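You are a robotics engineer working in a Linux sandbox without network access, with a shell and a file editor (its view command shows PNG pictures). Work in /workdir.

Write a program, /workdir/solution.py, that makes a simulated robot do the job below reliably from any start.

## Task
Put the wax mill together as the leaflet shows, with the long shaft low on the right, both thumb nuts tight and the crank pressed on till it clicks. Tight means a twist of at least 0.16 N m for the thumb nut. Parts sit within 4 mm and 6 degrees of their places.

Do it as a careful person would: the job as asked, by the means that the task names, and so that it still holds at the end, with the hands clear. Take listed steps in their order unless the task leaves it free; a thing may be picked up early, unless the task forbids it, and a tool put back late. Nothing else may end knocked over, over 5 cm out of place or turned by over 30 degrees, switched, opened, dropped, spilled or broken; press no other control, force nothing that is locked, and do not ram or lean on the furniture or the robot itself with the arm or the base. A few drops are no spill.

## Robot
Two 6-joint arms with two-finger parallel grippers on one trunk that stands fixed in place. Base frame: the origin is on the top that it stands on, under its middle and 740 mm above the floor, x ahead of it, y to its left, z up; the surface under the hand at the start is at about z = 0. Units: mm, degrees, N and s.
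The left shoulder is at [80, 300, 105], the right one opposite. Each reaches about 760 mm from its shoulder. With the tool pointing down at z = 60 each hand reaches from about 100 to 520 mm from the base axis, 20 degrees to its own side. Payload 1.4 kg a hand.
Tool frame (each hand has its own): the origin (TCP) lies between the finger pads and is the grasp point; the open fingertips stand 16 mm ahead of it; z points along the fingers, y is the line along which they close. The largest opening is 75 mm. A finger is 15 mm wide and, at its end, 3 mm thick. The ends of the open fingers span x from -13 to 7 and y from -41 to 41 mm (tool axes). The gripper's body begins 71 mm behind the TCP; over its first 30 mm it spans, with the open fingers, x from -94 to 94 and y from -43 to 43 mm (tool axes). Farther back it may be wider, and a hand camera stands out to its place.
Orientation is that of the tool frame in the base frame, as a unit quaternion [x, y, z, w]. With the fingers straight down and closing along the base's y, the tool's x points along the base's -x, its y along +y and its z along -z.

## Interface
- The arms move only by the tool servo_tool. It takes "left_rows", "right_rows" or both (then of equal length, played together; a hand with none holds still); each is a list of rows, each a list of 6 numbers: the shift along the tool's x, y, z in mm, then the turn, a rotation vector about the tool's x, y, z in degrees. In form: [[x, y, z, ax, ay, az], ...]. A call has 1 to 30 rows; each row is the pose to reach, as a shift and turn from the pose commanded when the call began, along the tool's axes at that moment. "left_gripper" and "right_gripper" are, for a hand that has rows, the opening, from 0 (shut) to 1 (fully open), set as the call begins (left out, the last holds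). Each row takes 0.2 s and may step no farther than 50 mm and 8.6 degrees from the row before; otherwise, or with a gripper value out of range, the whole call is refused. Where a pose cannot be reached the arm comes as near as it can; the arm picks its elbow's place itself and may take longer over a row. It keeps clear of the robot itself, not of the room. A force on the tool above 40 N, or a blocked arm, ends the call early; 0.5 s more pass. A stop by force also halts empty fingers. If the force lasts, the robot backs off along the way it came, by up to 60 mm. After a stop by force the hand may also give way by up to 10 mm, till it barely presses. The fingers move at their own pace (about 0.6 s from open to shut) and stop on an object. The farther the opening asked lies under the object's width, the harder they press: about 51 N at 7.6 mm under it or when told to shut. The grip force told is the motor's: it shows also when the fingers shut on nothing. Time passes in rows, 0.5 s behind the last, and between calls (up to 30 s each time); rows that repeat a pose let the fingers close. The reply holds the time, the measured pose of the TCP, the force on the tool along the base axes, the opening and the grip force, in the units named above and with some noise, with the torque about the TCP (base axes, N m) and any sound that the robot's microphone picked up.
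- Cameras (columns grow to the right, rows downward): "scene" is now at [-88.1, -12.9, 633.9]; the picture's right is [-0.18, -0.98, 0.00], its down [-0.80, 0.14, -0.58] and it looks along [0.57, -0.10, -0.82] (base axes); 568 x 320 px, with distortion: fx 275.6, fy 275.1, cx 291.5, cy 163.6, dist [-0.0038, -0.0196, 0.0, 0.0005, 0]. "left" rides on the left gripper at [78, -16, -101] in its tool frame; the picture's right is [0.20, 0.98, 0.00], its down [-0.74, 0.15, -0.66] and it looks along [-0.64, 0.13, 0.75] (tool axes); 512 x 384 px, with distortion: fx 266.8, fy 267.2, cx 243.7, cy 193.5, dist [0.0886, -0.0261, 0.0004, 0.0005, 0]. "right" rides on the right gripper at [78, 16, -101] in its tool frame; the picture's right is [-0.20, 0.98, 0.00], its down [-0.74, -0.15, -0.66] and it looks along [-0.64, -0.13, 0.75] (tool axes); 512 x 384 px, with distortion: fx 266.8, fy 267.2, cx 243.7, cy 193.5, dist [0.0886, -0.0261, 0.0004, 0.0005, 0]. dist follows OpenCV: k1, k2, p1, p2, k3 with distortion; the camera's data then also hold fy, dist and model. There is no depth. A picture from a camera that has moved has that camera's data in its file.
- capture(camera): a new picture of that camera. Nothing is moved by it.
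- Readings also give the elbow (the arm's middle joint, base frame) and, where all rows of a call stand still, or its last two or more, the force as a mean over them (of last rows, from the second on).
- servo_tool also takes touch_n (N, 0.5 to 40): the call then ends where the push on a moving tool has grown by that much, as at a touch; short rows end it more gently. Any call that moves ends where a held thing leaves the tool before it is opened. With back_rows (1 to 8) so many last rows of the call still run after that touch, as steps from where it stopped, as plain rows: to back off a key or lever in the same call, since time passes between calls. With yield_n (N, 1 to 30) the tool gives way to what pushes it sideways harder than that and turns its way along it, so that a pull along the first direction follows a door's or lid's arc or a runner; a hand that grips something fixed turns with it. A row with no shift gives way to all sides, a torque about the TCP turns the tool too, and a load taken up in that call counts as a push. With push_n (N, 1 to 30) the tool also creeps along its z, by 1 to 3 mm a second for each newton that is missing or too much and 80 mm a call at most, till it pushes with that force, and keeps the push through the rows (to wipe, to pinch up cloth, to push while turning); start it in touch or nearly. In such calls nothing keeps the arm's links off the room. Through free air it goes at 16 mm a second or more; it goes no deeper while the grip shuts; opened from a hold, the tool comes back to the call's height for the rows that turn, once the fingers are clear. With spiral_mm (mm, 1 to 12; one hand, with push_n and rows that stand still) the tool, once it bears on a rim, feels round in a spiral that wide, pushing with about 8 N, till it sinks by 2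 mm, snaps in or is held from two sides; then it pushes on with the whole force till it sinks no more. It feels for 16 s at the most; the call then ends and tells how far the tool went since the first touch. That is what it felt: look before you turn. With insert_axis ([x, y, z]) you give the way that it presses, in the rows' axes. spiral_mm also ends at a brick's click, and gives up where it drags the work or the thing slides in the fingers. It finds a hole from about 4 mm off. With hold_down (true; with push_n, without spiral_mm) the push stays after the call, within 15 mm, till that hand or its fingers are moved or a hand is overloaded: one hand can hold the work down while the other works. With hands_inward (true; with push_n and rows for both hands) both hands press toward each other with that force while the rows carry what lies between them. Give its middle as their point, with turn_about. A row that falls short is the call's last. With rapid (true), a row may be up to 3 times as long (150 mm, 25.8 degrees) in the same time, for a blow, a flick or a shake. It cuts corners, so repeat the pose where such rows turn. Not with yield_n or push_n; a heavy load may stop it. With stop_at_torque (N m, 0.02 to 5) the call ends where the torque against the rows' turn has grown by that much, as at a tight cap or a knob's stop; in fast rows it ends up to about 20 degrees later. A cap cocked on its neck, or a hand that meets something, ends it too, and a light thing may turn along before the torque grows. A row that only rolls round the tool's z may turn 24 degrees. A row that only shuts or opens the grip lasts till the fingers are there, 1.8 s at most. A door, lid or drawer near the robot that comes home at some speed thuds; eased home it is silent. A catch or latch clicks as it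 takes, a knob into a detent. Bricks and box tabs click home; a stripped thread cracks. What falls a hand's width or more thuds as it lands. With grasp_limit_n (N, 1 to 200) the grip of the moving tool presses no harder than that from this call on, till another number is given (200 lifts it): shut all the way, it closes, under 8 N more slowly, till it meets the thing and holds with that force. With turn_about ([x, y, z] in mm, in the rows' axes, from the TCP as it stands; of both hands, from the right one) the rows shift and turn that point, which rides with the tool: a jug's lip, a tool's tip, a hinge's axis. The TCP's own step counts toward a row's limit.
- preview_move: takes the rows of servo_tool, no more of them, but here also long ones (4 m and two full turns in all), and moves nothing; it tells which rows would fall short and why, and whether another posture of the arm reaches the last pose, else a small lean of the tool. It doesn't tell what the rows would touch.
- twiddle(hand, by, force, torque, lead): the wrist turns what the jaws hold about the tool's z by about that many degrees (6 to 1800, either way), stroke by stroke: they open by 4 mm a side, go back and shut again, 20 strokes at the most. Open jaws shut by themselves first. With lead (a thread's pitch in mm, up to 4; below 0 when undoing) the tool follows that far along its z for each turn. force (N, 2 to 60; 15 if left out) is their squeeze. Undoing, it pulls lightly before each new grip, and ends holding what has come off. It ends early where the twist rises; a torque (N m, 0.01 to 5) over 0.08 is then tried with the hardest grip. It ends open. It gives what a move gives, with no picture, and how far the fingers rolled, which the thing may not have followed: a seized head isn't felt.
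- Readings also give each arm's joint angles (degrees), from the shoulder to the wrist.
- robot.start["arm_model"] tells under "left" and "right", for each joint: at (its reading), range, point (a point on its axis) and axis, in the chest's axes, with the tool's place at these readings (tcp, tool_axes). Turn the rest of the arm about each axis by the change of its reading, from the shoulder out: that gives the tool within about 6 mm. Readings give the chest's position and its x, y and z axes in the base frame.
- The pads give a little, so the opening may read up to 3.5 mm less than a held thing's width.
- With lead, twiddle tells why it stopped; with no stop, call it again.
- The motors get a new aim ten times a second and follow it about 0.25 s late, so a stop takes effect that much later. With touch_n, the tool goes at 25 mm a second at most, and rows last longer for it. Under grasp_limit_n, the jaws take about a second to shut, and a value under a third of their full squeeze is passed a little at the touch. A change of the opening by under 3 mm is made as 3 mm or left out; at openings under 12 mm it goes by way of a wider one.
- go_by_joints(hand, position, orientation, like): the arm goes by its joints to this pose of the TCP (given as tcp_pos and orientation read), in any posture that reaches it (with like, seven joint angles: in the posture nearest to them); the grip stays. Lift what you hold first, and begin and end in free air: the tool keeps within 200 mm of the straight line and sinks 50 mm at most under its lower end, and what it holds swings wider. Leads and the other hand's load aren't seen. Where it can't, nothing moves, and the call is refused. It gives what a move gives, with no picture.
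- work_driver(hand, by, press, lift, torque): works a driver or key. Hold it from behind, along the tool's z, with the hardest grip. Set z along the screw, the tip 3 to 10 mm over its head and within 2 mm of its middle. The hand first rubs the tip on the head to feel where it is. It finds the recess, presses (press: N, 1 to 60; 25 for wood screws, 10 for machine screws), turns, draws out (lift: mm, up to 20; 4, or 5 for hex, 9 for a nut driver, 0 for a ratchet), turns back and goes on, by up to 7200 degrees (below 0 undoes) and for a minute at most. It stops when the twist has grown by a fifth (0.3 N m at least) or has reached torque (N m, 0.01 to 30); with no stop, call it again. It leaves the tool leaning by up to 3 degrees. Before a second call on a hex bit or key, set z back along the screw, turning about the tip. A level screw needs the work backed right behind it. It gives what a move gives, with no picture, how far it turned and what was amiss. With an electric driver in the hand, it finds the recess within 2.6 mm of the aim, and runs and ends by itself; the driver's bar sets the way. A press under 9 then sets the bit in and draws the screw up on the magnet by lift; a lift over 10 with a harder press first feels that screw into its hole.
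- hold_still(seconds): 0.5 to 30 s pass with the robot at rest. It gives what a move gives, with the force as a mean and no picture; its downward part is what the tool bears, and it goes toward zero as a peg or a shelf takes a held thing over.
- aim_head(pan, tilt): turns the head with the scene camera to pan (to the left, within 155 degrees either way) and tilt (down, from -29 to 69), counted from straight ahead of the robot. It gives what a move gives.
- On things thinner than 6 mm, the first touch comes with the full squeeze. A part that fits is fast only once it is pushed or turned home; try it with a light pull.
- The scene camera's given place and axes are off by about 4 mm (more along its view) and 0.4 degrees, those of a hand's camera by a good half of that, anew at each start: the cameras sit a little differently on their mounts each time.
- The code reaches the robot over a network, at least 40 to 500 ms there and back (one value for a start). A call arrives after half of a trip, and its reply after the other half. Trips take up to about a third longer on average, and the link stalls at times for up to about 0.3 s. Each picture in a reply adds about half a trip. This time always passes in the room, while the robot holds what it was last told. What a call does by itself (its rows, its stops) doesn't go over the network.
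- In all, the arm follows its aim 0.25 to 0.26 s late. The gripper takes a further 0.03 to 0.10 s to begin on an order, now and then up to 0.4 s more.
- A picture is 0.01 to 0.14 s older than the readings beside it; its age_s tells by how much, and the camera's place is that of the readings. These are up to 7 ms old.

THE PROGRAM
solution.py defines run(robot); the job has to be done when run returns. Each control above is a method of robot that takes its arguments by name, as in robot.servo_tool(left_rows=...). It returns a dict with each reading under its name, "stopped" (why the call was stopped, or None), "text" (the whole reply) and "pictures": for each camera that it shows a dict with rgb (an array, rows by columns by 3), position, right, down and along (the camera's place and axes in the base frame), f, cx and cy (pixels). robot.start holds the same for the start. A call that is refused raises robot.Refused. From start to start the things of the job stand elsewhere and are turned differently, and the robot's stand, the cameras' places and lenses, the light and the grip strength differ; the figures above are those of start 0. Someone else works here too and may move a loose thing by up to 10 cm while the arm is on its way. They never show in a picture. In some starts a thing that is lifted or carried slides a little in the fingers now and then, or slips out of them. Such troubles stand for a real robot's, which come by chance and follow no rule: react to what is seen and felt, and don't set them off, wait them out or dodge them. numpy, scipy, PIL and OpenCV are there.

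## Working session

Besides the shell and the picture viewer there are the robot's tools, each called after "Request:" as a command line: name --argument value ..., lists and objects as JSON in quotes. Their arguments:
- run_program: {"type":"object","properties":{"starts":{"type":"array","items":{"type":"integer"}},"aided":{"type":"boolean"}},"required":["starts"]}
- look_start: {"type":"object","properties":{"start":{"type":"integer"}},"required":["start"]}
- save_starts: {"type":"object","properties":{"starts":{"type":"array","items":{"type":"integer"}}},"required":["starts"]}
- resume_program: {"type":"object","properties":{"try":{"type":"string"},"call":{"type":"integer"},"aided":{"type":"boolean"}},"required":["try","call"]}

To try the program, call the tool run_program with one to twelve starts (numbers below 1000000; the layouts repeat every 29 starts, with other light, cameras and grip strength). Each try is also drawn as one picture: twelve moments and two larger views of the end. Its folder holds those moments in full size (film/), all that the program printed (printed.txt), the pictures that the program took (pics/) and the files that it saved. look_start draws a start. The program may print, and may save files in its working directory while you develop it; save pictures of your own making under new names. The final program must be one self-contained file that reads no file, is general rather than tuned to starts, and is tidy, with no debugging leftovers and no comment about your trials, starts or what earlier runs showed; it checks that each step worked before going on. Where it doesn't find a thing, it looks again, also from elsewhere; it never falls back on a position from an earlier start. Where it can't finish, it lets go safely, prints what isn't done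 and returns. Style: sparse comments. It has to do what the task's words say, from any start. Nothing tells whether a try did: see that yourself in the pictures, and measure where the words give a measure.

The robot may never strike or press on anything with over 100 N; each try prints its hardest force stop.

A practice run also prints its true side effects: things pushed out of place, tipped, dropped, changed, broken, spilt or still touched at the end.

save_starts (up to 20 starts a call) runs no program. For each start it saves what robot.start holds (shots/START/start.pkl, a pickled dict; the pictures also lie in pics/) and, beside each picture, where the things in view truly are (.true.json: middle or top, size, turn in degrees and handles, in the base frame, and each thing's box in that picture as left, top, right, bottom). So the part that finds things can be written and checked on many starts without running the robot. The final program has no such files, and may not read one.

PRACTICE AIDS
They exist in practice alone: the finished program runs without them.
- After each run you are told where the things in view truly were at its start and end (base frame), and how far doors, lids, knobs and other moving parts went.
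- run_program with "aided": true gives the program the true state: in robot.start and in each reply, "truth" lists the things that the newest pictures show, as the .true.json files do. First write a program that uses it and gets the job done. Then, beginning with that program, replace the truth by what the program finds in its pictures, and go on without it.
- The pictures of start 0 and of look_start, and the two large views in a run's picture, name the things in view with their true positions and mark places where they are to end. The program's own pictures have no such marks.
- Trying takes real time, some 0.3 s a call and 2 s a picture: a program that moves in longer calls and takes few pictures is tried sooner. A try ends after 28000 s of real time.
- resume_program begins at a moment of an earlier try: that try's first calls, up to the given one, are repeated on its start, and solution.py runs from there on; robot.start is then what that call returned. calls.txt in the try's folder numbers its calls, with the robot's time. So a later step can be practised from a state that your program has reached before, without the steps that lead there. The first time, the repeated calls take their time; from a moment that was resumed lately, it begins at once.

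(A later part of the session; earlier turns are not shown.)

View /workdir/tmp/a.png

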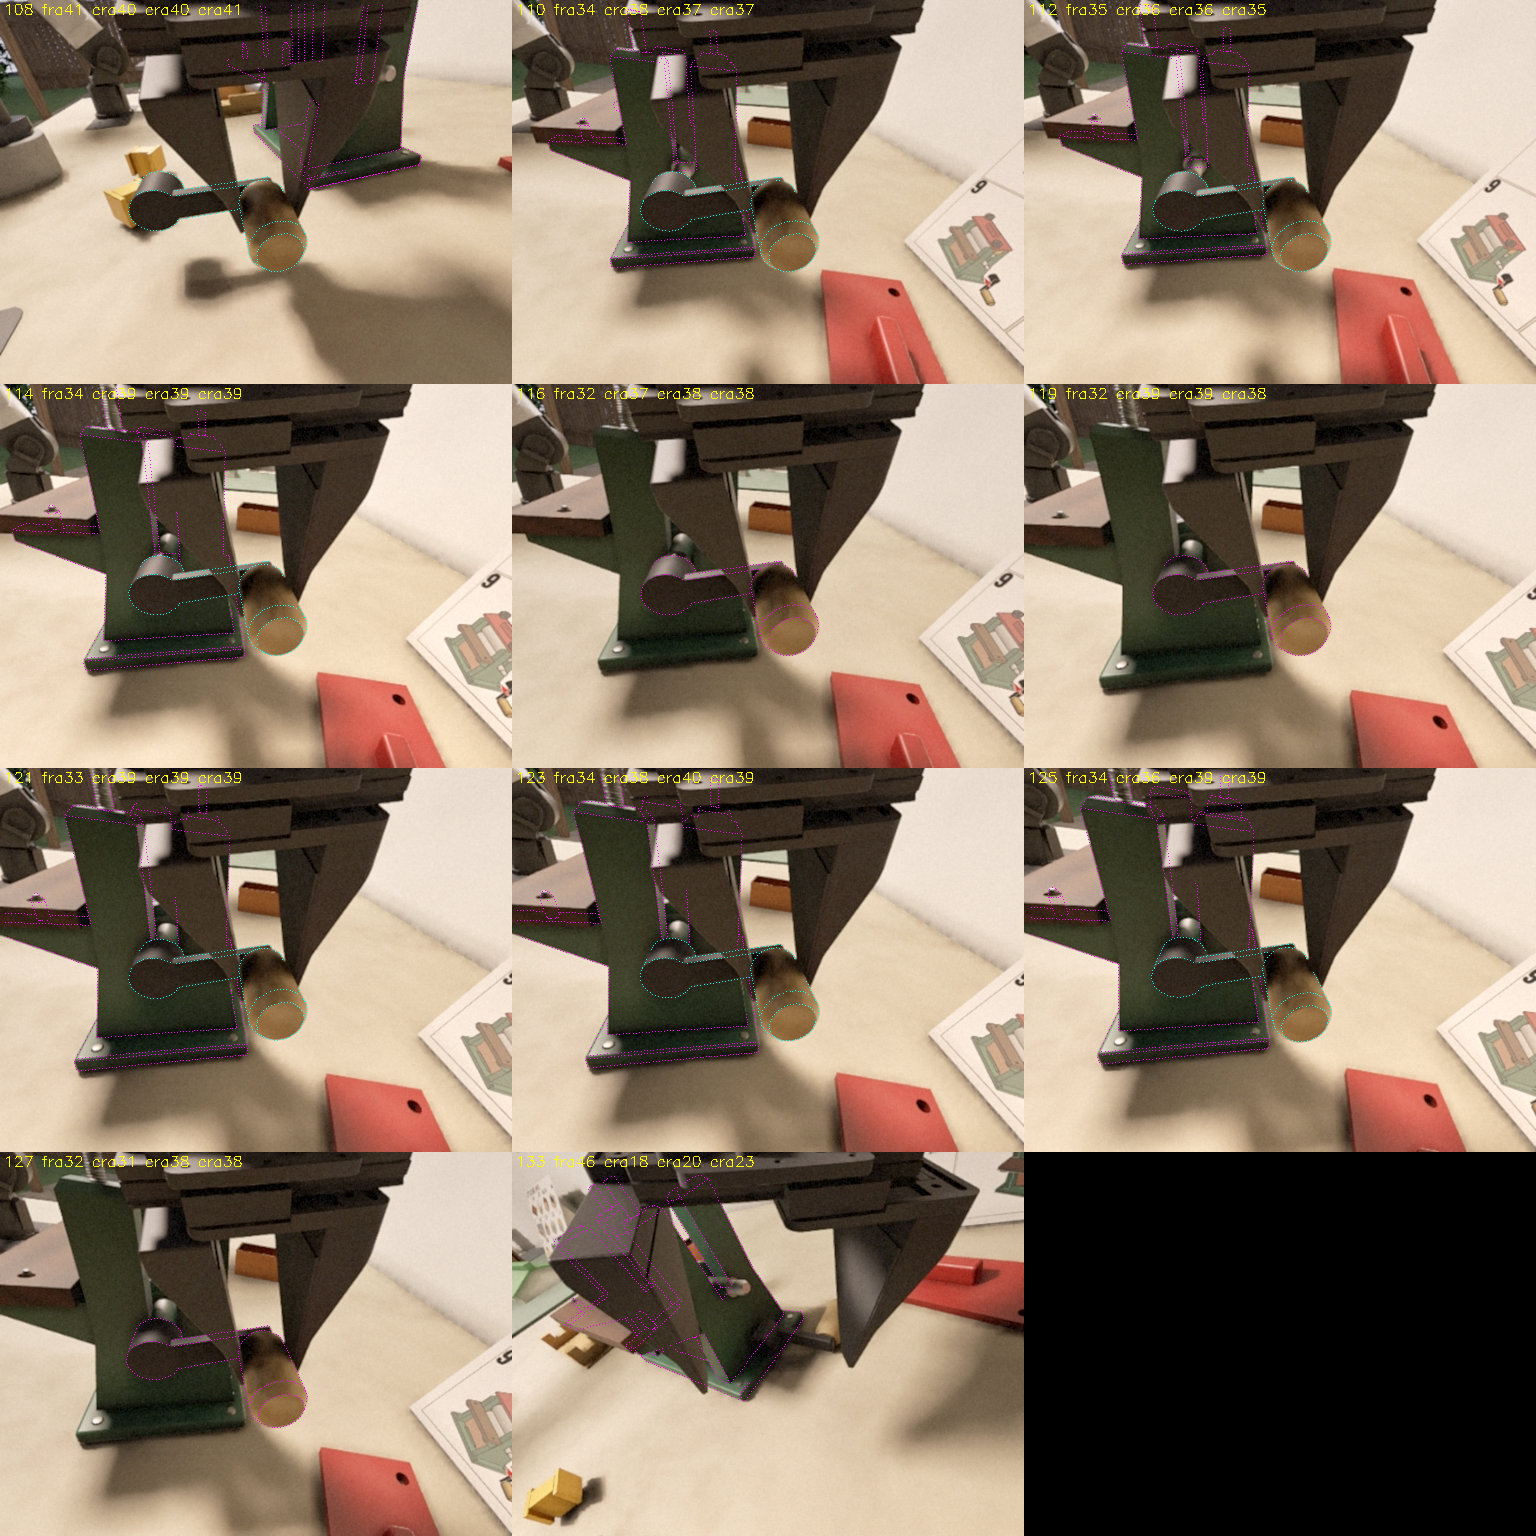

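```bash
cd /workdir; ls; wc -l src/*.py dev/*.py; ls runs | tail -30; cat py
```

```text
dev
pics
py
runs
shots
solution.py
src
start0
tmp
   101 src/a_geom.py
   100 src/b_shape.py
   139 src/c_parts.py
   202 src/d_vision.py
    53 src/e_arm.py
   213 src/f_world.py
   184 src/g_motion.py
   269 src/h_plan.py
   208 src/i_find.py
   202 src/j_hands.py
   305 src/k_job.py
    47 dev/bot.py
    61 dev/dims.py
    67 dev/exp1.py
    19 dev/fake.py
   131 dev/harness.py
    33 dev/kfit.py
    45 dev/kin.py
    13 dev/layout.py
    60 dev/par.py
    25 dev/viz.py
  2477 total
005_start2
006_start2
007_start2
008_start2
008_start5
009_start0
009_start2
010_start0
010_start2
011_start0
012_start0
012_start10
012_start11
012_start18
012_start2
012_start5
013_start11
014_start11
015_start0
015_start10
015_start11
015_start13
015_start14
015_start16
015_start18
015_start2
015_start3
015_start4
015_start5
015_start7
#!/bin/bash
export OMP_NUM_THREADS=1 OPENBLAS_NUM_THREADS=1 PYTHONPATH=/workdir/dev:/workdir/src:/workdir/tmp:$PYTHONPATH
exec python3 "$@"
```

```bash
cd /workdir; cat src/k_job.py
```

```text
from j_hands import *


# ---------------------------------------------------------------- the job

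STEPS = [("trough", 1), ("long", 1), ("short", 1), ("block", 1), ("block", -1), ("bridge", 1),
         ("nut", 1), ("nut", -1), ("board", 1), ("crank", 1)]
# Where a part that has not come all the way down is tapped, in its seat's axes.
TAP_POINTS = dict(trough=(-27.5, 0, 46), block=(0, 0, 29.7), bridge=(0, 0, 27.7), board=(-6, 0, 11.7))
STROKE, LIGHT_GRIP, TIGHT = 100, 15, 0.22


def seat(kind, side):
    """Where a part belongs in the mill."""
    at = dict(trough=(0, 0, BASE_TOP), long=(0, 0, SHAFT_Z), short=(0, 0, SHAFT_Z + 44),
              block=(0, side * CHEEK_Y, BLOCK_Z), bridge=(0, 0, BRIDGE_Z), board=(PIN_X, 0, BRACKET_TOP),
              nut=(side * STUD_X, side * CHEEK_Y, NUT_Z), crank=(0, SHOULDER_Y, SHAFT_Z))
    return pose(at[kind], rot(EY * 90 * (kind == "crank")))


class Job(Handler):
    def survey(self):
        self.search("frame")
        if not self.of_kind("frame"):
            raise Trouble("the frame was not found")
        for arm in self.arms:
            self.calibrate(arm)
        self.find_all()

    def find_all(self):
        for kind in COUNT:
            if kind in self.missing():
                self.search(kind)

    def miss(self, thing, side):
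        """A part's shift and turn from its seat, in the mill's axes."""
        S, P = seat(thing.kind, side), inv(self.frame.T) @ self.place(thing)
        if thing.kind in (*ROUND, "crank"):
            axis = ROUND.get(thing.kind, EY)
            return np.r_[(P - S)[:3, 3], np.degrees(np.cross(axis, P[:3, :3] @ axis))]
        return min((untwist(inv(S) @ P @ turn) for turn in SYMMETRIES[thing.kind]), key=lambda d: norm(d[3:]))

    def sits(self, thing, side):
        miss = self.miss(thing, side)
        if thing.kind in (*IN_CRADLE, "crank"):
            miss[1] /= 2
        return norm(miss[:3]) < 3.3 and norm(miss[3:]) < 4.5

    def look_from_afar(self, thing, side):
        """Looks at a part in the mill from a good place; tells whether it is there."""
        target = apply(thing.T, (thing.shape.low + thing.shape.high) / 2)
        heading = np.array([0.9, 0, -0.45] if thing.kind in ("trough", *IN_CRADLE) else [0.5, 0.6, -0.6])
        if thing.kind in ("block", "nut"):
            heading[1] *= -side
        arm, T = self.vantage(self.arms, target, (170, 220, 270), heading, [t for t in self.things if t.placed] + [self.frame])
        self.go(arm, T, 75)
        return self.track(self.look_at_mill(arm), thing, SHAKES, 0.35)

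    def choose(self, kind, side):
        """A part of a kind that is not yet fitted; one that was lost over its seat is sought there first."""
        home = self.frame.T @ seat(kind, side)
        if kind in self.missing() and norm((self.last_seen.get(kind, np.zeros(3)) - home[:3, 3])[:2]) < 40:
            thing = Thing(kind, home)
            self.attach(thing, home, [1] * 6)
            if self.look_from_afar(thing, side):
                self.things.append(thing)
                thing.placed = self.sits(thing, side) and kind != "nut"
        if all(t.fitted for t in self.of_kind(kind)):
            self.search(kind)
        loose = [t for t in self.of_kind(kind) if not t.fitted]
        if not loose:
            raise Trouble(f"the {kind} was not found")
        return max(loose, key=lambda t: (lowest(kind, t.T) > 4, side * t.T[1, 3]))

    def fetch(self, thing, side):
        """Takes a part so that it can be fitted, laying it down in between where that is needed."""
        for _ in range(5):
            self.pick(thing, side)
            thing.plan = self.plan(thing, side)
            if thing.plan.approach.frame:
                return thing.plan.approach
            self.lay_down(thing, thing.plan.approach)
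        raise Trouble(f"the {thing.kind} could not be taken the right way")

    # ------------------------------------------------------------ parts that are set in

    def shortfall(self, thing, approach):
        A, B = approach.way[1:3, :3, 3]
        return (B - self.place(thing)[:3, 3]) @ (B - A) / norm(B - A)

    def lower(self, thing, approach):
        """Leads a part along the last stretch of its way, a little at a time while it may catch on a rim."""
        arm, (A, B) = thing.hand, approach.way[1:3]
        length = norm((B - A)[:3, 3])
        for depth in [d for d in (8, 15, 22) if d < length - 4] + [length + 3]:
            self.press(arm, pose((B - A)[:3, 3] * depth / length) @ A @ inv(thing.T), step=8 if depth > 40 else 4)
            if self.shortfall(thing, approach) > length - depth + 6:
                break
        if thing.kind == "trough":
            self.press(arm, *(pose(shift) @ B @ inv(thing.T) for shift in ((4, 0, -4), (-4, 0, -4), (0, 0, -4))), step=4)

    def feel_in(self, thing, approach):
        arm, way = thing.hand, (approach.way[2] - approach.way[1])[:3, 3]
        self.lower(thing, approach)
        if self.shortfall(thing, approach) > 4:
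            self.grip(arm, None, push_n=8, spiral_mm=4, insert_axis=(way @ arm.true()[:3, :3] / norm(way)).tolist())
            arm.aim = arm.read
            self.press(arm, pose(way / norm(way) * (self.shortfall(thing, approach) + 2)) @ arm.true())

    def insert(self, thing, approach):
        for attempt in (self.lower, self.feel_in) * 2:
            attempt(thing, approach)
            self.inspect(thing.hand, True)
            if self.shortfall(thing, approach) < (9 if thing.kind == "crank" else 3):
                return
            self.press(thing.hand, approach.way[1] @ inv(thing.T))
            self.align(thing, approach, 1)
        raise Trouble(f"the {thing.kind} did not go in")

    def set_in(self, thing, approach):
        self.insert(thing, approach)
        thing.placed = True
        self.let_go(thing, approach.exits)

    def bed(self, thing, side, arm):
        """Makes sure that a part which was let go sits in its place."""
        for attempt in range(3):
            seen = arm and self.track(self.look_at_mill(arm), thing, SHAKES)
            if not (seen and self.sits(thing, side)):
                seen = self.look_from_afar(thing, side)
            if seen and self.sits(thing, side):
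                return
            miss = self.miss(thing, side)
            if not seen or attempt == 2 or thing.kind not in TAP_POINTS or norm(miss[:2]) > 6:
                break
            point = apply(self.frame.T @ seat(thing.kind, side), TAP_POINTS[thing.kind]) + max(miss[2], 0) * EZ
            arm = self.poke(thing, point, -EZ, [max(miss[2], 0) + 4])
        thing.placed = False
        if not seen:
            self.fallen.add(thing.kind)
            self.forget(thing)
        raise Trouble(f"the {thing.kind} does not sit in its place")

    # ------------------------------------------------------------ nuts

    def stroke(self, thing, height, first, last):
        """The tool's poses as it turns a nut at a height from one angle to another."""
        start = thing.plan.approach.stops[2].copy()
        start[2, 3] = height
        angles = np.linspace(first, last, int(abs(last - first) / 8) + 2)
        return self.frame.T @ start @ spins(2, -angles) @ (inv(thing.T) if thing.hand else thing.grasp.T)

    def stroke_angle(self, thing):
        return -yaw_of(thing.plan.arm.true() @ inv(self.stroke(thing, NUT_Z, 0, 0)[0]))

    def start_nut(self, thing, approach):
        """Turns a nut onto its stud and keeps hold of it until a light pull shows that the thread has caught."""
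        arm = thing.hand
        for _ in range(4):
            self.press(arm, self.stroke(thing, STUD_TOP - 3, 0, 0)[0], step=2)
            self.play(arm, self.stroke(thing, STUD_TOP - 3, 0, STROKE), pressing=True)
            self.inspect(arm, True)
            if self.caught(thing):
                thing.placed = True
                return self.loose_hold(thing)
            self.play(arm, self.stroke(thing, STUD_TOP + 4, STROKE, 0))
            self.align(thing, approach, 1)
        raise Trouble("the nut did not catch the thread")

    def caught(self, thing):
        arm, low = thing.hand, thing.hand.true()
        self.press(arm, pose(7 * EZ) @ low)
        if arm.true()[2, 3] - low[2, 3] < 3.5:
            self.press(arm, low)
            return True
        return False

    def tighten(self, thing, side, arm):
        if not arm:
            arm, tool = thing.plan.arm, self.stroke(thing, thing.T[2, 3], 0, 0)[0]
            self.go(arm, tool @ STANDOFF, thing.grasp.opening)
            self.look_at_mill(arm)
            self.straight(arm, self.stroke(thing, thing.T[2, 3], 0, 0)[0], step=12)
            self.settle(arm, self.stroke(thing, thing.T[2, 3], 0, 0)[0], 1.2)
        for count in range(45):
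            height = np.clip(NUT_Z + self.miss(thing, side)[2], NUT_Z - 1, STUD_TOP)
            arm.way_out = [arm.true() @ STANDOFF]
            self.run_free(arm, [arm.true(between(arm.read, arm.aim, 0.5))] * 2
                          + list(self.stroke(thing, height, self.stroke_angle(thing), 0)), opening=44, pressing=True)
            arm.way_out = [arm.true() @ STANDOFF]
            self.track(self.look_at_mill(arm), thing, [spread([0.2, 0.2, 0.5, 0.1, 0.1, 0])])
            self.grip(arm, 0, grasp_limit_n=LIGHT_GRIP)
            if abs(arm.opening - thing.grasp.width) > 4:
                self.grip(arm, 44)
                self.fallen.add("nut")
                self.forget(thing)
                raise Trouble("the nut is not on its stud")
            if self.turn_nut(thing, arm, height, side, count):
                return self.leave(arm, thing, thing.plan.approach.exits)
        raise Trouble("the nut did not get tight")

    def turn_nut(self, thing, arm, height, side, count):
        return self.play(arm, self.stroke(thing, height - 0.5, 0, STROKE)[1:], pressing=True, stop_at_torque=TIGHT)["stopped"]

    # ------------------------------------------------------------ crank

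    def slip_on(self, thing, approach):
        """Slips the crank onto the shaft and winds it down by its handle, which turns in a light grip."""
        arm, self.clicks = thing.hand, 0
        self.insert(thing, approach)
        self.crank_extra(thing, approach)
        thing.placed = True
        self.loose_hold(thing)
        P, tool = thing.T, arm.true(between(arm.read, arm.aim, 0.5))
        spin = wrap(np.degrees(np.arctan2(P[0, 0], -P[2, 0])))
        handle, shares = apply(P, (HANDLE_X, -50, 0)), np.linspace(0, 1, int(abs(spin) / 7) + 2)
        ways = [[shifted(turned(tool, P[:3, 1] * roll * s * np.sign(P[1, 1]), handle),
                         apply(turned(np.eye(4), EY * spin * s, P[:3, 3]), handle) - handle) for s in shares]
                for roll in sorted(range(-90, 91, 10), key=lambda roll: abs(roll - spin))]
        way = next((w for w in ways if self.slack(arm, [*w, w[-1] @ STANDOFF], 34, self.obstacles(arm, [thing])) > 2), None)
        if way:
            self.grip(arm, 0, grasp_limit_n=LIGHT_GRIP)
            self.play(arm, way, pressing=True)
        thing.T = turned(P, EY * spin, P[:3, 3])
        self.leave(arm, thing, approach.exits)

    def crank_extra(self, thing, approach):
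        pass

    def press_home(self, thing, side, arm):
        self.loosen(thing, SHAKES[1])
        if not self.look_from_afar(thing, side):
            self.fallen.add("crank")
            self.forget(thing)
            raise Trouble("the crank is not on the shaft")
        if not self.clicks:
            gap = min(self.miss(thing, side)[1], 0)
            point = apply(self.frame.T, (0, SHOULDER_Y - 24 + gap, SHAFT_Z))
            self.poke(thing, point, self.frame.T[:3, 1], np.arange(6, 28, 3) - gap, 0)
            if not self.clicks:
                raise Trouble("the crank did not click")
            self.attach(thing, self.frame.T @ seat("crank", side), [1, 2, 1, 1, 6, 1])
            self.bed(thing, side, None)

    # ------------------------------------------------------------ the order of work

    def fit(self, kind, side):
        begin, complete = dict(nut=(self.start_nut, self.tighten),
                               crank=(self.slip_on, self.press_home)).get(kind, (self.set_in, self.bed))
        thing, arm = self.choose(kind, side), None
        if not thing.placed:
            approach = self.fetch(thing, side)
            arm = thing.hand
            self.bring(thing, approach)
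            begin(thing, approach)
        complete(thing, side, arm)
        self.attach(thing, thing.T, [0.7] * 6)
        thing.fitted = True

    def recover(self):
        """Gets both hands free and into the open."""
        for arm in self.arms:
            if not arm.load and arm.squeeze > 3 and arm.opening > 1:
                self.grip(arm, arm.opening + 12)
            try:
                self.withdraw(arm)
            except Trouble:
                if arm.load:
                    arm.load.placed = arm.load.plan is not None and norm((self.place(arm.load) - arm.load.plan.approach.way[2])[:3, 3]) < 12
                    self.let_go(arm.load, [None])
            if arm.load:
                self.lay_down(arm.load, self.plan(arm.load).approach)

    def persist(self, step, *arguments):
        """Tries a step until it works; now and then the loose parts are sought anew."""
        for attempt in range(8):
            try:
                self.recover()
                if attempt % 3 == 2 and arguments:
                    for thing in [t for t in self.things if t.kind in TAKEN and lowest(t.kind, t.T) < 4]:
                        self.forget(thing)
                    self.find_all()
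                step(*arguments)
                return True
            except (Trouble, np.linalg.LinAlgError) as trouble:
                self.report(trouble)
        return False

    def report(self, trouble):
        print(f"Trying again: {trouble}.")

    def work(self):
        done = 0
        if self.persist(self.survey):
            while done < len(STEPS) and self.persist(self.fit, *STEPS[done]):
                done += 1
        self.persist(lambda: [self.park(arm) for arm in self.arms])
        print("Not done: " + ", ".join(kind for kind, _ in STEPS[done:]) if STEPS[done:] else "The mill is assembled.")


TAKEN = {kind for kind, _ in STEPS}


def run(robot):
    Job(robot).work()
```

```bash
cd /workdir; cat src/j_hands.py src/g_motion.py
```

```text
from i_find import *


# ---------------------------------------------------------------- taking and leaving parts

# How far a part may have moved in the fingers (tool axes) or in the mill: hardly, a little, much.
SLIPS = [(0.3, 0.1, 0.3, 0.2, 0.5, 0.2), (2.5, 0.6, 2.5, 1.5, 5, 1.5), (7, 1.5, 7, 4, 14, 4)]
SHAKES = [spread([shift] * 3 + [turn] * 3) for shift, turn in ((0.5, 0.6), (2.5, 4), (6, 9))]
HARDEST, FINGERTIP = 200, box((-3.5, 7), (-2.2, 0, 2.2), [15])


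class Handler(Finder):
    def calibrate(self, arm):
        """Learns the arm's errors from the frame, seen from several sides, and the camera's from the fingers."""
        tips = Thing("tips", np.eye(4))
        tips.hand = arm
        self.assume(tips, spread([0.4, 0.4, 0.4, 0.1, 0.1, 0.1]))
        seen = 0
        for x, y, z in ((0.6, 0.5, -0.6), (0.1, 0.75, -0.65), (0.8, 0.2, -0.55), (0.4, 0.4, -0.8), (0.5, 0.7, -0.5)):
            target = apply(self.frame.T, (0, 0, 90))
            self.go(arm, self.vantage([arm], target, (260, 300), np.array([x, -arm.side * y, z]), [self.frame])[1], 75)
            view = self.look(arm)
            m = self.match(view, tips, [])
            if m["share"] > 0.33:
                self.accept(m)
            seen += self.observe(view, self.frame, 0.33)
            self.scan(view)
            if seen == 3:
                break
        if seen < 2:
            self.forget(self.frame)
            raise Trouble(f"the {arm.hand} camera does not show the frame where it should be")

    def look_at_mill(self, arm):
        view = self.look(arm)
        for thing in [self.frame] + [t for t in self.of_kind("bridge") if t.fitted]:
            self.observe(view, thing, 0.33)
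        return view

    def track(self, view, thing, doubts, least=0.3):
        """Follows a thing that may have moved by any of the doubts; tells whether it is there, or None if hidden."""
        cov, best = self.cov, None
        for k, doubt in enumerate(doubts):
            self.cov = cov.copy()
            self.loosen(thing, doubt)
            m = self.match(view, thing)
            if best is None or m["share"] - 0.06 * k > best[0]:
                best = m["share"] - 0.06 * k, m, self.cov
        found = bool(best[1]["share"] > least) if best[1]["length"] > 80 else None
        self.cov = best[2] if found else cov
        if found:
            self.accept(best[1])
        return found

    def confirm(self, arm, thing):
        """Looks at a part that is to be taken and follows it if it lies elsewhere."""
        view = self.look_at_mill(arm)
        if lowest(thing.kind, thing.T) > 4:
            found = self.track(view, thing, SHAKES[:2 if thing.kind in IN_CRADLE else 3])
        else:
            self.loosen(thing, planar(thing.T, 0.5, 1))
            m = self.match(view, thing)
            rivals = [(share, T) for cover, share, T in self.spot(view, thing.kind, thing)
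                      if cover > 0.4 and norm(T[:3, 3] - thing.T[:3, 3]) < 130]
            share, T = min(rivals, key=lambda r: norm(r[1][:3, 3] - thing.T[:3, 3]), default=(0, None))
            if share > m["share"] + 0.05:
                self.lay(thing, T, 4, 5)
                m = self.match(view, thing)
            if found := m["share"] > 0.3:
                self.accept(m)
        if not found:
            self.refuted.append((thing.kind, thing.T[:3, 3]))
            self.forget(thing)
            raise Trouble(f"the {thing.kind} is not where it was")

    def stays(self, arm, thing, turn, within):
        """Whether a look shows a part so near to its known pose that the planned grasp still serves."""
        before = thing.T @ turn
        self.confirm(arm, thing)
        change = untwist(inv(before) @ thing.T @ turn)
        return norm(change[:3]) < within and norm(change[3:]) < 15

    def pick(self, thing, side):
        for _ in range(4):
            plan = self.plan(thing, side)
            arm, grasp, turn = plan.arm, plan.grasp, inv(thing.T) @ plan.picked
            self.go(arm, plan.picked @ grasp.T @ STANDOFF, grasp.opening)
            if self.stays(arm, thing, turn, 15):
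                tool = thing.T @ turn @ grasp.T
                arm.way_out = [tool @ STANDOFF]
                self.straight(arm, tool @ pose(-14 * EZ), tool @ pose(-1.5 * EZ), step=14)
                if self.stays(arm, thing, turn, 6):
                    self.settle(arm, thing.T @ turn @ grasp.T, 1.5, 1)
                    return self.close_on(arm, thing, turn, grasp)
                self.withdraw(arm)
        raise Trouble(f"the {thing.kind} did not stay put")

    def close_on(self, arm, thing, turn, grasp):
        self.grip(arm, 0, grasp_limit_n=HARDEST)
        if not max(grasp.width - 4.5, 0.4) < arm.opening < grasp.width + 3:
            self.grip(arm, grasp.opening)
            self.fallen.add(thing.kind)
            self.loosen(thing, planar(thing.T, 4, 8))
            raise Trouble(f"the fingers did not close on the {thing.kind}")
        off = untwist(inv(arm.true()) @ thing.T @ turn @ grasp.T) * [1, 0, 1, 0, 1, 0]
        thing.T, thing.hand, thing.grasp, arm.load = twist(off) @ inv(grasp.T), arm, grasp, thing
        self.assume(thing, spread([1.5, 0.5, 1.5, 1, 2, 1], inv(thing.T)))
        arm.way_out = [LIFT @ arm.true()]
        self.withdraw(arm)
        self.inspect(arm)

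    def inspect(self, arm, pressing=False):
        """Looks at the mill and at what a hand holds."""
        thing = arm.load
        if pressing:
            self.loosen(arm, np.diag(REST_SIGMA ** 2) * 2, REST)
        seen = self.track(self.look_at_mill(arm), thing, [spread(s, inv(thing.T)) for s in SLIPS])
        if seen is False and not pressing:
            self.fallen.add(thing.kind)
            raise Trouble(f"the {thing.kind} is no longer held as it was")

    def carry(self, thing, T, step=12.0):
        self.straight(thing.hand, T @ inv(thing.T), step=step)

    def align(self, thing, approach, k, within=0.7):
        """Brings a held part to one of the poses on its way, by sight."""
        for tries in range(6):
            self.inspect(thing.hand)
            miss = norm(untwist(inv(approach.way[k]) @ self.place(thing)) * [1, 1, 1, 0.5, 0.5, 0.5])
            if miss < within + 0.25 * tries:
                return
            self.carry(thing, approach.way[k])
        raise Trouble(f"the {thing.kind} could not be lined up")

    def bring(self, thing, approach):
        """Takes a held part to where it is about to touch."""
        arm, first = thing.hand, approach.way[0] @ inv(thing.T)
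        if norm((self.place(thing) - approach.way[1])[:2, 3]) < 20 and self.slack(
                arm, [arm.true(), first], arm.opening, self.obstacles(arm)) > 0.5:
            self.straight(arm, first, step=15)
        else:
            self.go(arm, first)
        self.align(thing, approach, 0, 1.5 if thing.kind == "trough" else 3)
        arm.way_out = [arm.true()]
        self.carry(thing, approach.way[1])
        self.align(thing, approach, 1)
        arm.way_out.insert(0, arm.true())

    def press(self, arm, *stops, step=5.0, **options):
        """Leads the tool through poses, as far as it will go."""
        return self.play(arm, lines([arm.true(arm.aim), *stops], step), pressing=True, **options)

    def loose_hold(self, thing):
        """Notes that a part no longer moves with the hand."""
        arm = thing.hand
        thing.T, thing.hand, arm.load = self.place(thing), None, None
        self.attach(thing, thing.T, [1] * 6)

    def let_go(self, thing, exits):
        arm = thing.hand
        self.loose_hold(thing)
        self.leave(arm, thing, exits)

    def leave(self, arm, thing, exits):
        self.press(arm, arm.true(between(arm.read, arm.aim, 0.3)))
        arm.way_out = self.exit_from(arm, thing, arm.true(), thing.grasp.release - 2, exits)[1]
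        self.grip(arm, thing.grasp.release)
        self.withdraw(arm)

    def lay_down(self, thing, approach):
        arm = thing.hand
        self.go(arm, approach.way[0] @ inv(thing.T))
        self.inspect(arm, True)
        arm.way_out = [arm.true()]
        self.press(arm, pose(-3 * EZ) @ approach.way[2] @ inv(thing.T), touch_n=20)
        self.let_go(thing, approach.exits)
        self.lay(thing, on_table(thing.kind, thing.T), 3, 5)

    def poke(self, thing, point, direction, depths, clicks=None):
        """Pushes on a point of a part with shut fingertips, ever deeper, until a further click if that is asked."""
        turns = np.array([pose(R=tool_axes(yaw, pitch)) for yaw in range(-180, 180, 15) for pitch in range(0, 75, 8)])
        tools = np.array([pose(point - max(apply(T, FINGERTIP), key=lambda p: p @ direction)) @ T for T in turns])
        ways = np.array([pose(-18 * direction) @ tools @ STANDOFF, pose(-18 * direction) @ tools,
                         pose(-4 * direction) @ tools]).swapaxes(0, 1)
        room = np.array([backward(arm.base, ways)[1].min(1) for arm in self.arms])
        straightness = tools[:, :3, 2] @ direction
        costs = np.where((room > 5) & (straightness > 0.65), 40 / np.maximum(room, 1) - 12 * straightness, np.inf)
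        found = best_of(costs, lambda a, k: crowding(self.slack(self.arms[a], ways[k], 0, self.obstacles(self.arms[a]))), 80)[0]
        if not found:
            raise Trouble(f"the {thing.kind} cannot be pushed")
        arm, way = self.arms[found[0]], inv(self.frame.T) @ ways[found[1]]
        self.go(arm, self.frame.T @ way[0], 0)
        for k in (1, 2):
            self.look_at_mill(arm)
            arm.way_out.insert(0, arm.true())
            self.straight(arm, self.frame.T @ way[k], step=12)
        for depth in depths:
            stopped = self.press(arm, pose((4 + depth) * direction) @ self.frame.T @ way[2], step=3)["stopped"]
            if stopped or clicks is not None and self.clicks > clicks:
                break
        self.withdraw(arm)
        return arm
from f_world import *


# ---------------------------------------------------------------- moving the arms

class Trouble(Exception):
    """A step did not go as it should."""


@functools.cache
def skin(shape, step):
    return shape.skin(step)


def hand_points(arm, opening, fine=True):
    """Points on the hand, each with the room that it needs: in fine work more, the farther it is from the tips."""
    X = [apply(T, skin(shape, 6 if fine else 18)) for shape, T in fingers(opening)]
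    X = np.vstack(X + [skin(HAND[arm.hand], 10 if fine else 24)])
    return X, 1 + fine * np.clip((15 - X[:, 2]) / 45, 0, 2)


def clearance(arm, q, points, bodies, within=25.0):
    """How many times the room that hand and forearm need is free, for each posture."""
    tool, links = forward(arm.base, q)
    parts = [(tool, points[0]), (links[:, 1], skin(LINKS[1], 35)), (links[:, 2], skin(LINKS[2], 30))]
    X = np.concatenate([P @ T[:, :3, :3].swapaxes(1, 2) + T[:, None, :3, 3] for T, P in parts], 1)
    d = np.minimum(X[..., 2], within)
    for shape, T in bodies:
        corners = apply(T, shape.corners)
        near = ((X > corners.min(0) - within) & (X < corners.max(0) + within)).all(-1)
        if near.any():
            d[near] = np.minimum(d[near], shape.distance(apply(inv(T), X[near]), within))
    n = len(points[0])
    own = (X[:, :n:4] - links[:, None, 0, :3, 3]) @ links[:, 0, :3, :3]
    own = LINKS[0].distance(own.reshape(-1, 3), within + 10).reshape(len(q), -1).min(1) - 10
    return np.minimum((d[:, :n] / points[1]).min(1), np.minimum(d[:, n:].min(1) - 2, own) / points[1].max())


def lines(poses, step, turn=7.0):
    """The poses after the first, joined by straight steps."""
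    way = []
    for A, B in zip(poses, poses[1:]):
        n = int(max(norm(B[:3, 3] - A[:3, 3]) / step, norm(rotvec(B @ inv(A))) / turn) - 1e-6) + 1
        way += [between(A, B, k / n) for k in range(1, n + 1)]
    return way


def joint_lines(stops, step):
    return np.vstack([stops[:1]] + [np.linspace(a, b, int(norm((b - a) * JOINT_WORTH) / step) + 2)[1:]
                                    for a, b in zip(stops, stops[1:])])


JOINT_WORTH = np.array([7.0, 7, 6, 4.5, 4.5, 3.5])


class Mover(World):
    def __init__(self, robot):
        super().__init__(robot.start)
        self.robot, self.random, self.clicks = robot, np.random.default_rng(0), 0

    def call(self, control, **arguments):
        try:
            reply = getattr(self.robot, control)(**arguments)
        except self.robot.Refused as refusal:
            raise Trouble(str(refusal))
        self.clicks += "click" in reply["text"].partition("heard")[2]
        for arm in self.arms:
            before = arm.read
            arm.take_readings(reply)
            self.travelled(arm, norm(untwist(inv(before) @ arm.read) * [1, 1, 1, 4, 4, 4]))
            if arm.load and (arm.opening < max(arm.load.grasp.width - 6, 0.4) or "left the tool" in reply["text"]):
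                kind, arm.aim = arm.load.kind, arm.read
                self.forget(arm.load)
                raise Trouble(f"the {kind} slipped out of the fingers")
        return reply

    def look(self, eye):
        return self.shot(eye, self.robot.capture(camera=eye.hand)["pictures"][eye.hand])

    def other(self, arm):
        return self.arms[arm is self.arms[0]]

    def obstacles(self, arm, but=(), parked=True):
        things = [(t.shape, t.T) for t in self.things if t.hand is None and t not in but]
        return things + self.fixtures + self.other(arm).bodies(self.other(arm).parked if parked else None)

    def play(self, arm, poses, opening=None, pressing=False, **options):
        """Runs the tool through true poses and returns the last reply.

        Unless the tool is pressing, its command counts as reached, so that the arm's droop is made up for."""
        if not pressing:
            arm.aim = arm.read
        if opening is not None:
            options[arm.hand + "_gripper"] = float(np.clip(opening / 75, 0, 1))
        aims = lines([arm.aim] + [arm.as_read(T) for T in poses], 48, 8.4)
        for k in range(0, len(aims), 30):
            rows = [untwist(inv(arm.aim) @ T).tolist() for T in aims[k:k + 30]]
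            reply = self.call("servo_tool", **{arm.hand + "_rows": rows}, **options)
            arm.aim = aims[k:k + 30][-1]
            if reply["stopped"] or "out of reach" in reply["text"]:
                arm.aim = arm.read
                reply["stopped"] = reply["stopped"] or "out of reach"
                break
        return reply

    def run_free(self, arm, poses, **options):
        reply = self.play(arm, poses, **options)
        if reply["stopped"]:
            raise Trouble(f"the {arm.hand} arm was stopped: {reply['stopped']}")

    def straight(self, arm, *stops, step=20.0, **options):
        self.run_free(arm, lines([arm.true(), *stops], step), **options)

    def settle(self, arm, T, within=0.7, tries=3):
        for _ in range(tries):
            if norm(untwist(inv(T) @ arm.true()) * [1, 1, 1, 1.3, 1.3, 1.3]) < within:
                break
            self.straight(arm, T)

    def route(self, arm, goal, opening):
        """Postures on a short, free way; what is held stays low."""
        start, bodies = arm.joints(), self.obstacles(arm, parked=False)
        X, room = hand_points(arm, opening, False)
        if arm.load:
            held = apply(arm.load.T, skin(arm.load.shape, 16))
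            X, room = np.r_[X, held], np.r_[room, np.ones(len(held))]
        ends = np.array([start, goal])
        tight = clearance(arm, ends, (X, room), bodies)

        def free(q, margin):
            away = norm((q[:, None] - ends) * JOINT_WORTH, axis=2)
            return clearance(arm, q, (X, room), bodies) > np.minimum((tight - 1.5 + away / 12).min(1), margin)

        for margin, wide in ((20, 0.5), (20, 1), (14, 1.6), (8, 1.2)):
            n = 200
            size = self.random.uniform(0.1, 1, (n, 1, 1)) * wide
            sway = self.random.normal(size=(n, 2, 6)) * [22, 16, 16, 22, 18, 22] + [0, -28, -8, 22, 0, 0]
            along = np.sort(self.random.uniform(-0.2, 1.2, (n, 2, 1)), 1).clip(0, 1)
            via = np.clip(start + along * (goal - start) + size * sway, JOINT_LOW + 4, JOINT_HIGH - 4)
            via[::2, 1] = via[::2, 0]
            via[0] = start
            stops = np.concatenate([np.tile(start, (n, 1, 1)), via, np.tile(goal, (n, 1, 1))], 1)
            tool = forward(arm.base, via)[0]
            cost = norm(np.diff(stops, axis=1) * JOINT_WORTH, axis=2).sum(1) + tool[..., 2, 3].max(1) * bool(arm.load)
            usable = backward(arm.base, tool)[1].min(1) > 2
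            usable[0] = True
            for k in np.argsort(cost):
                if usable[k] and free(via[k], margin).all():
                    q = joint_lines(stops[k], 12)
                    if free(q[::5], margin).all() and free(q, margin).all():
                        return stops[k]
        raise Trouble(f"no free way for the {arm.hand} arm")

    def travel(self, arm, T, opening=None, then=()):
        goal, room = backward(arm.base, T)
        if room < 0:
            raise Trouble("a pose is out of reach")
        q = joint_lines(self.route(arm, goal, max(arm.opening, opening or 0)), 3)
        tool = forward(arm.base, q)[0]
        turn = np.degrees(norm(np.diff(tool[:, :3, :3], axis=0), axis=(1, 2)) / np.sqrt(2))
        pace = np.max([norm(np.diff(tool[:, :3, 3], axis=0), axis=1) / (32 if arm.load else 42), turn / 7.6,
                       np.abs(np.diff(q, axis=0)).max(1) / 10], 0)
        done = np.r_[0, np.cumsum(pace + 1e-6)]
        marks = np.r_[0.35, np.linspace(1, done[-1] - 0.9, int(done[-1])), done[-1] - 0.3] if done[-1] > 3 else []
        q = np.array([np.interp([*marks, done[-1]], done, joint) for joint in q.T]).T
        self.run_free(arm, [*forward(arm.base, q)[0], *then], opening=opening)

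    def withdraw(self, arm):
        """Leaves a narrow place by the way that was noted for it."""
        stops, arm.way_out = arm.way_out, []
        if stops:
            self.straight(arm, *stops, step=15)

    def park(self, arm):
        if np.abs(arm.joints() - arm.parked).max() > 6:
            self.travel(arm, forward(arm.base, arm.parked)[0])

    def go(self, arm, T, opening=None):
        """Travels to a pose once the other arm is out of the way."""
        self.park(self.other(arm))
        self.travel(arm, T, opening)

    def grip(self, arm, opening, **options):
        return self.play(arm, [arm.true(arm.aim)], opening, pressing=True, **options)
```

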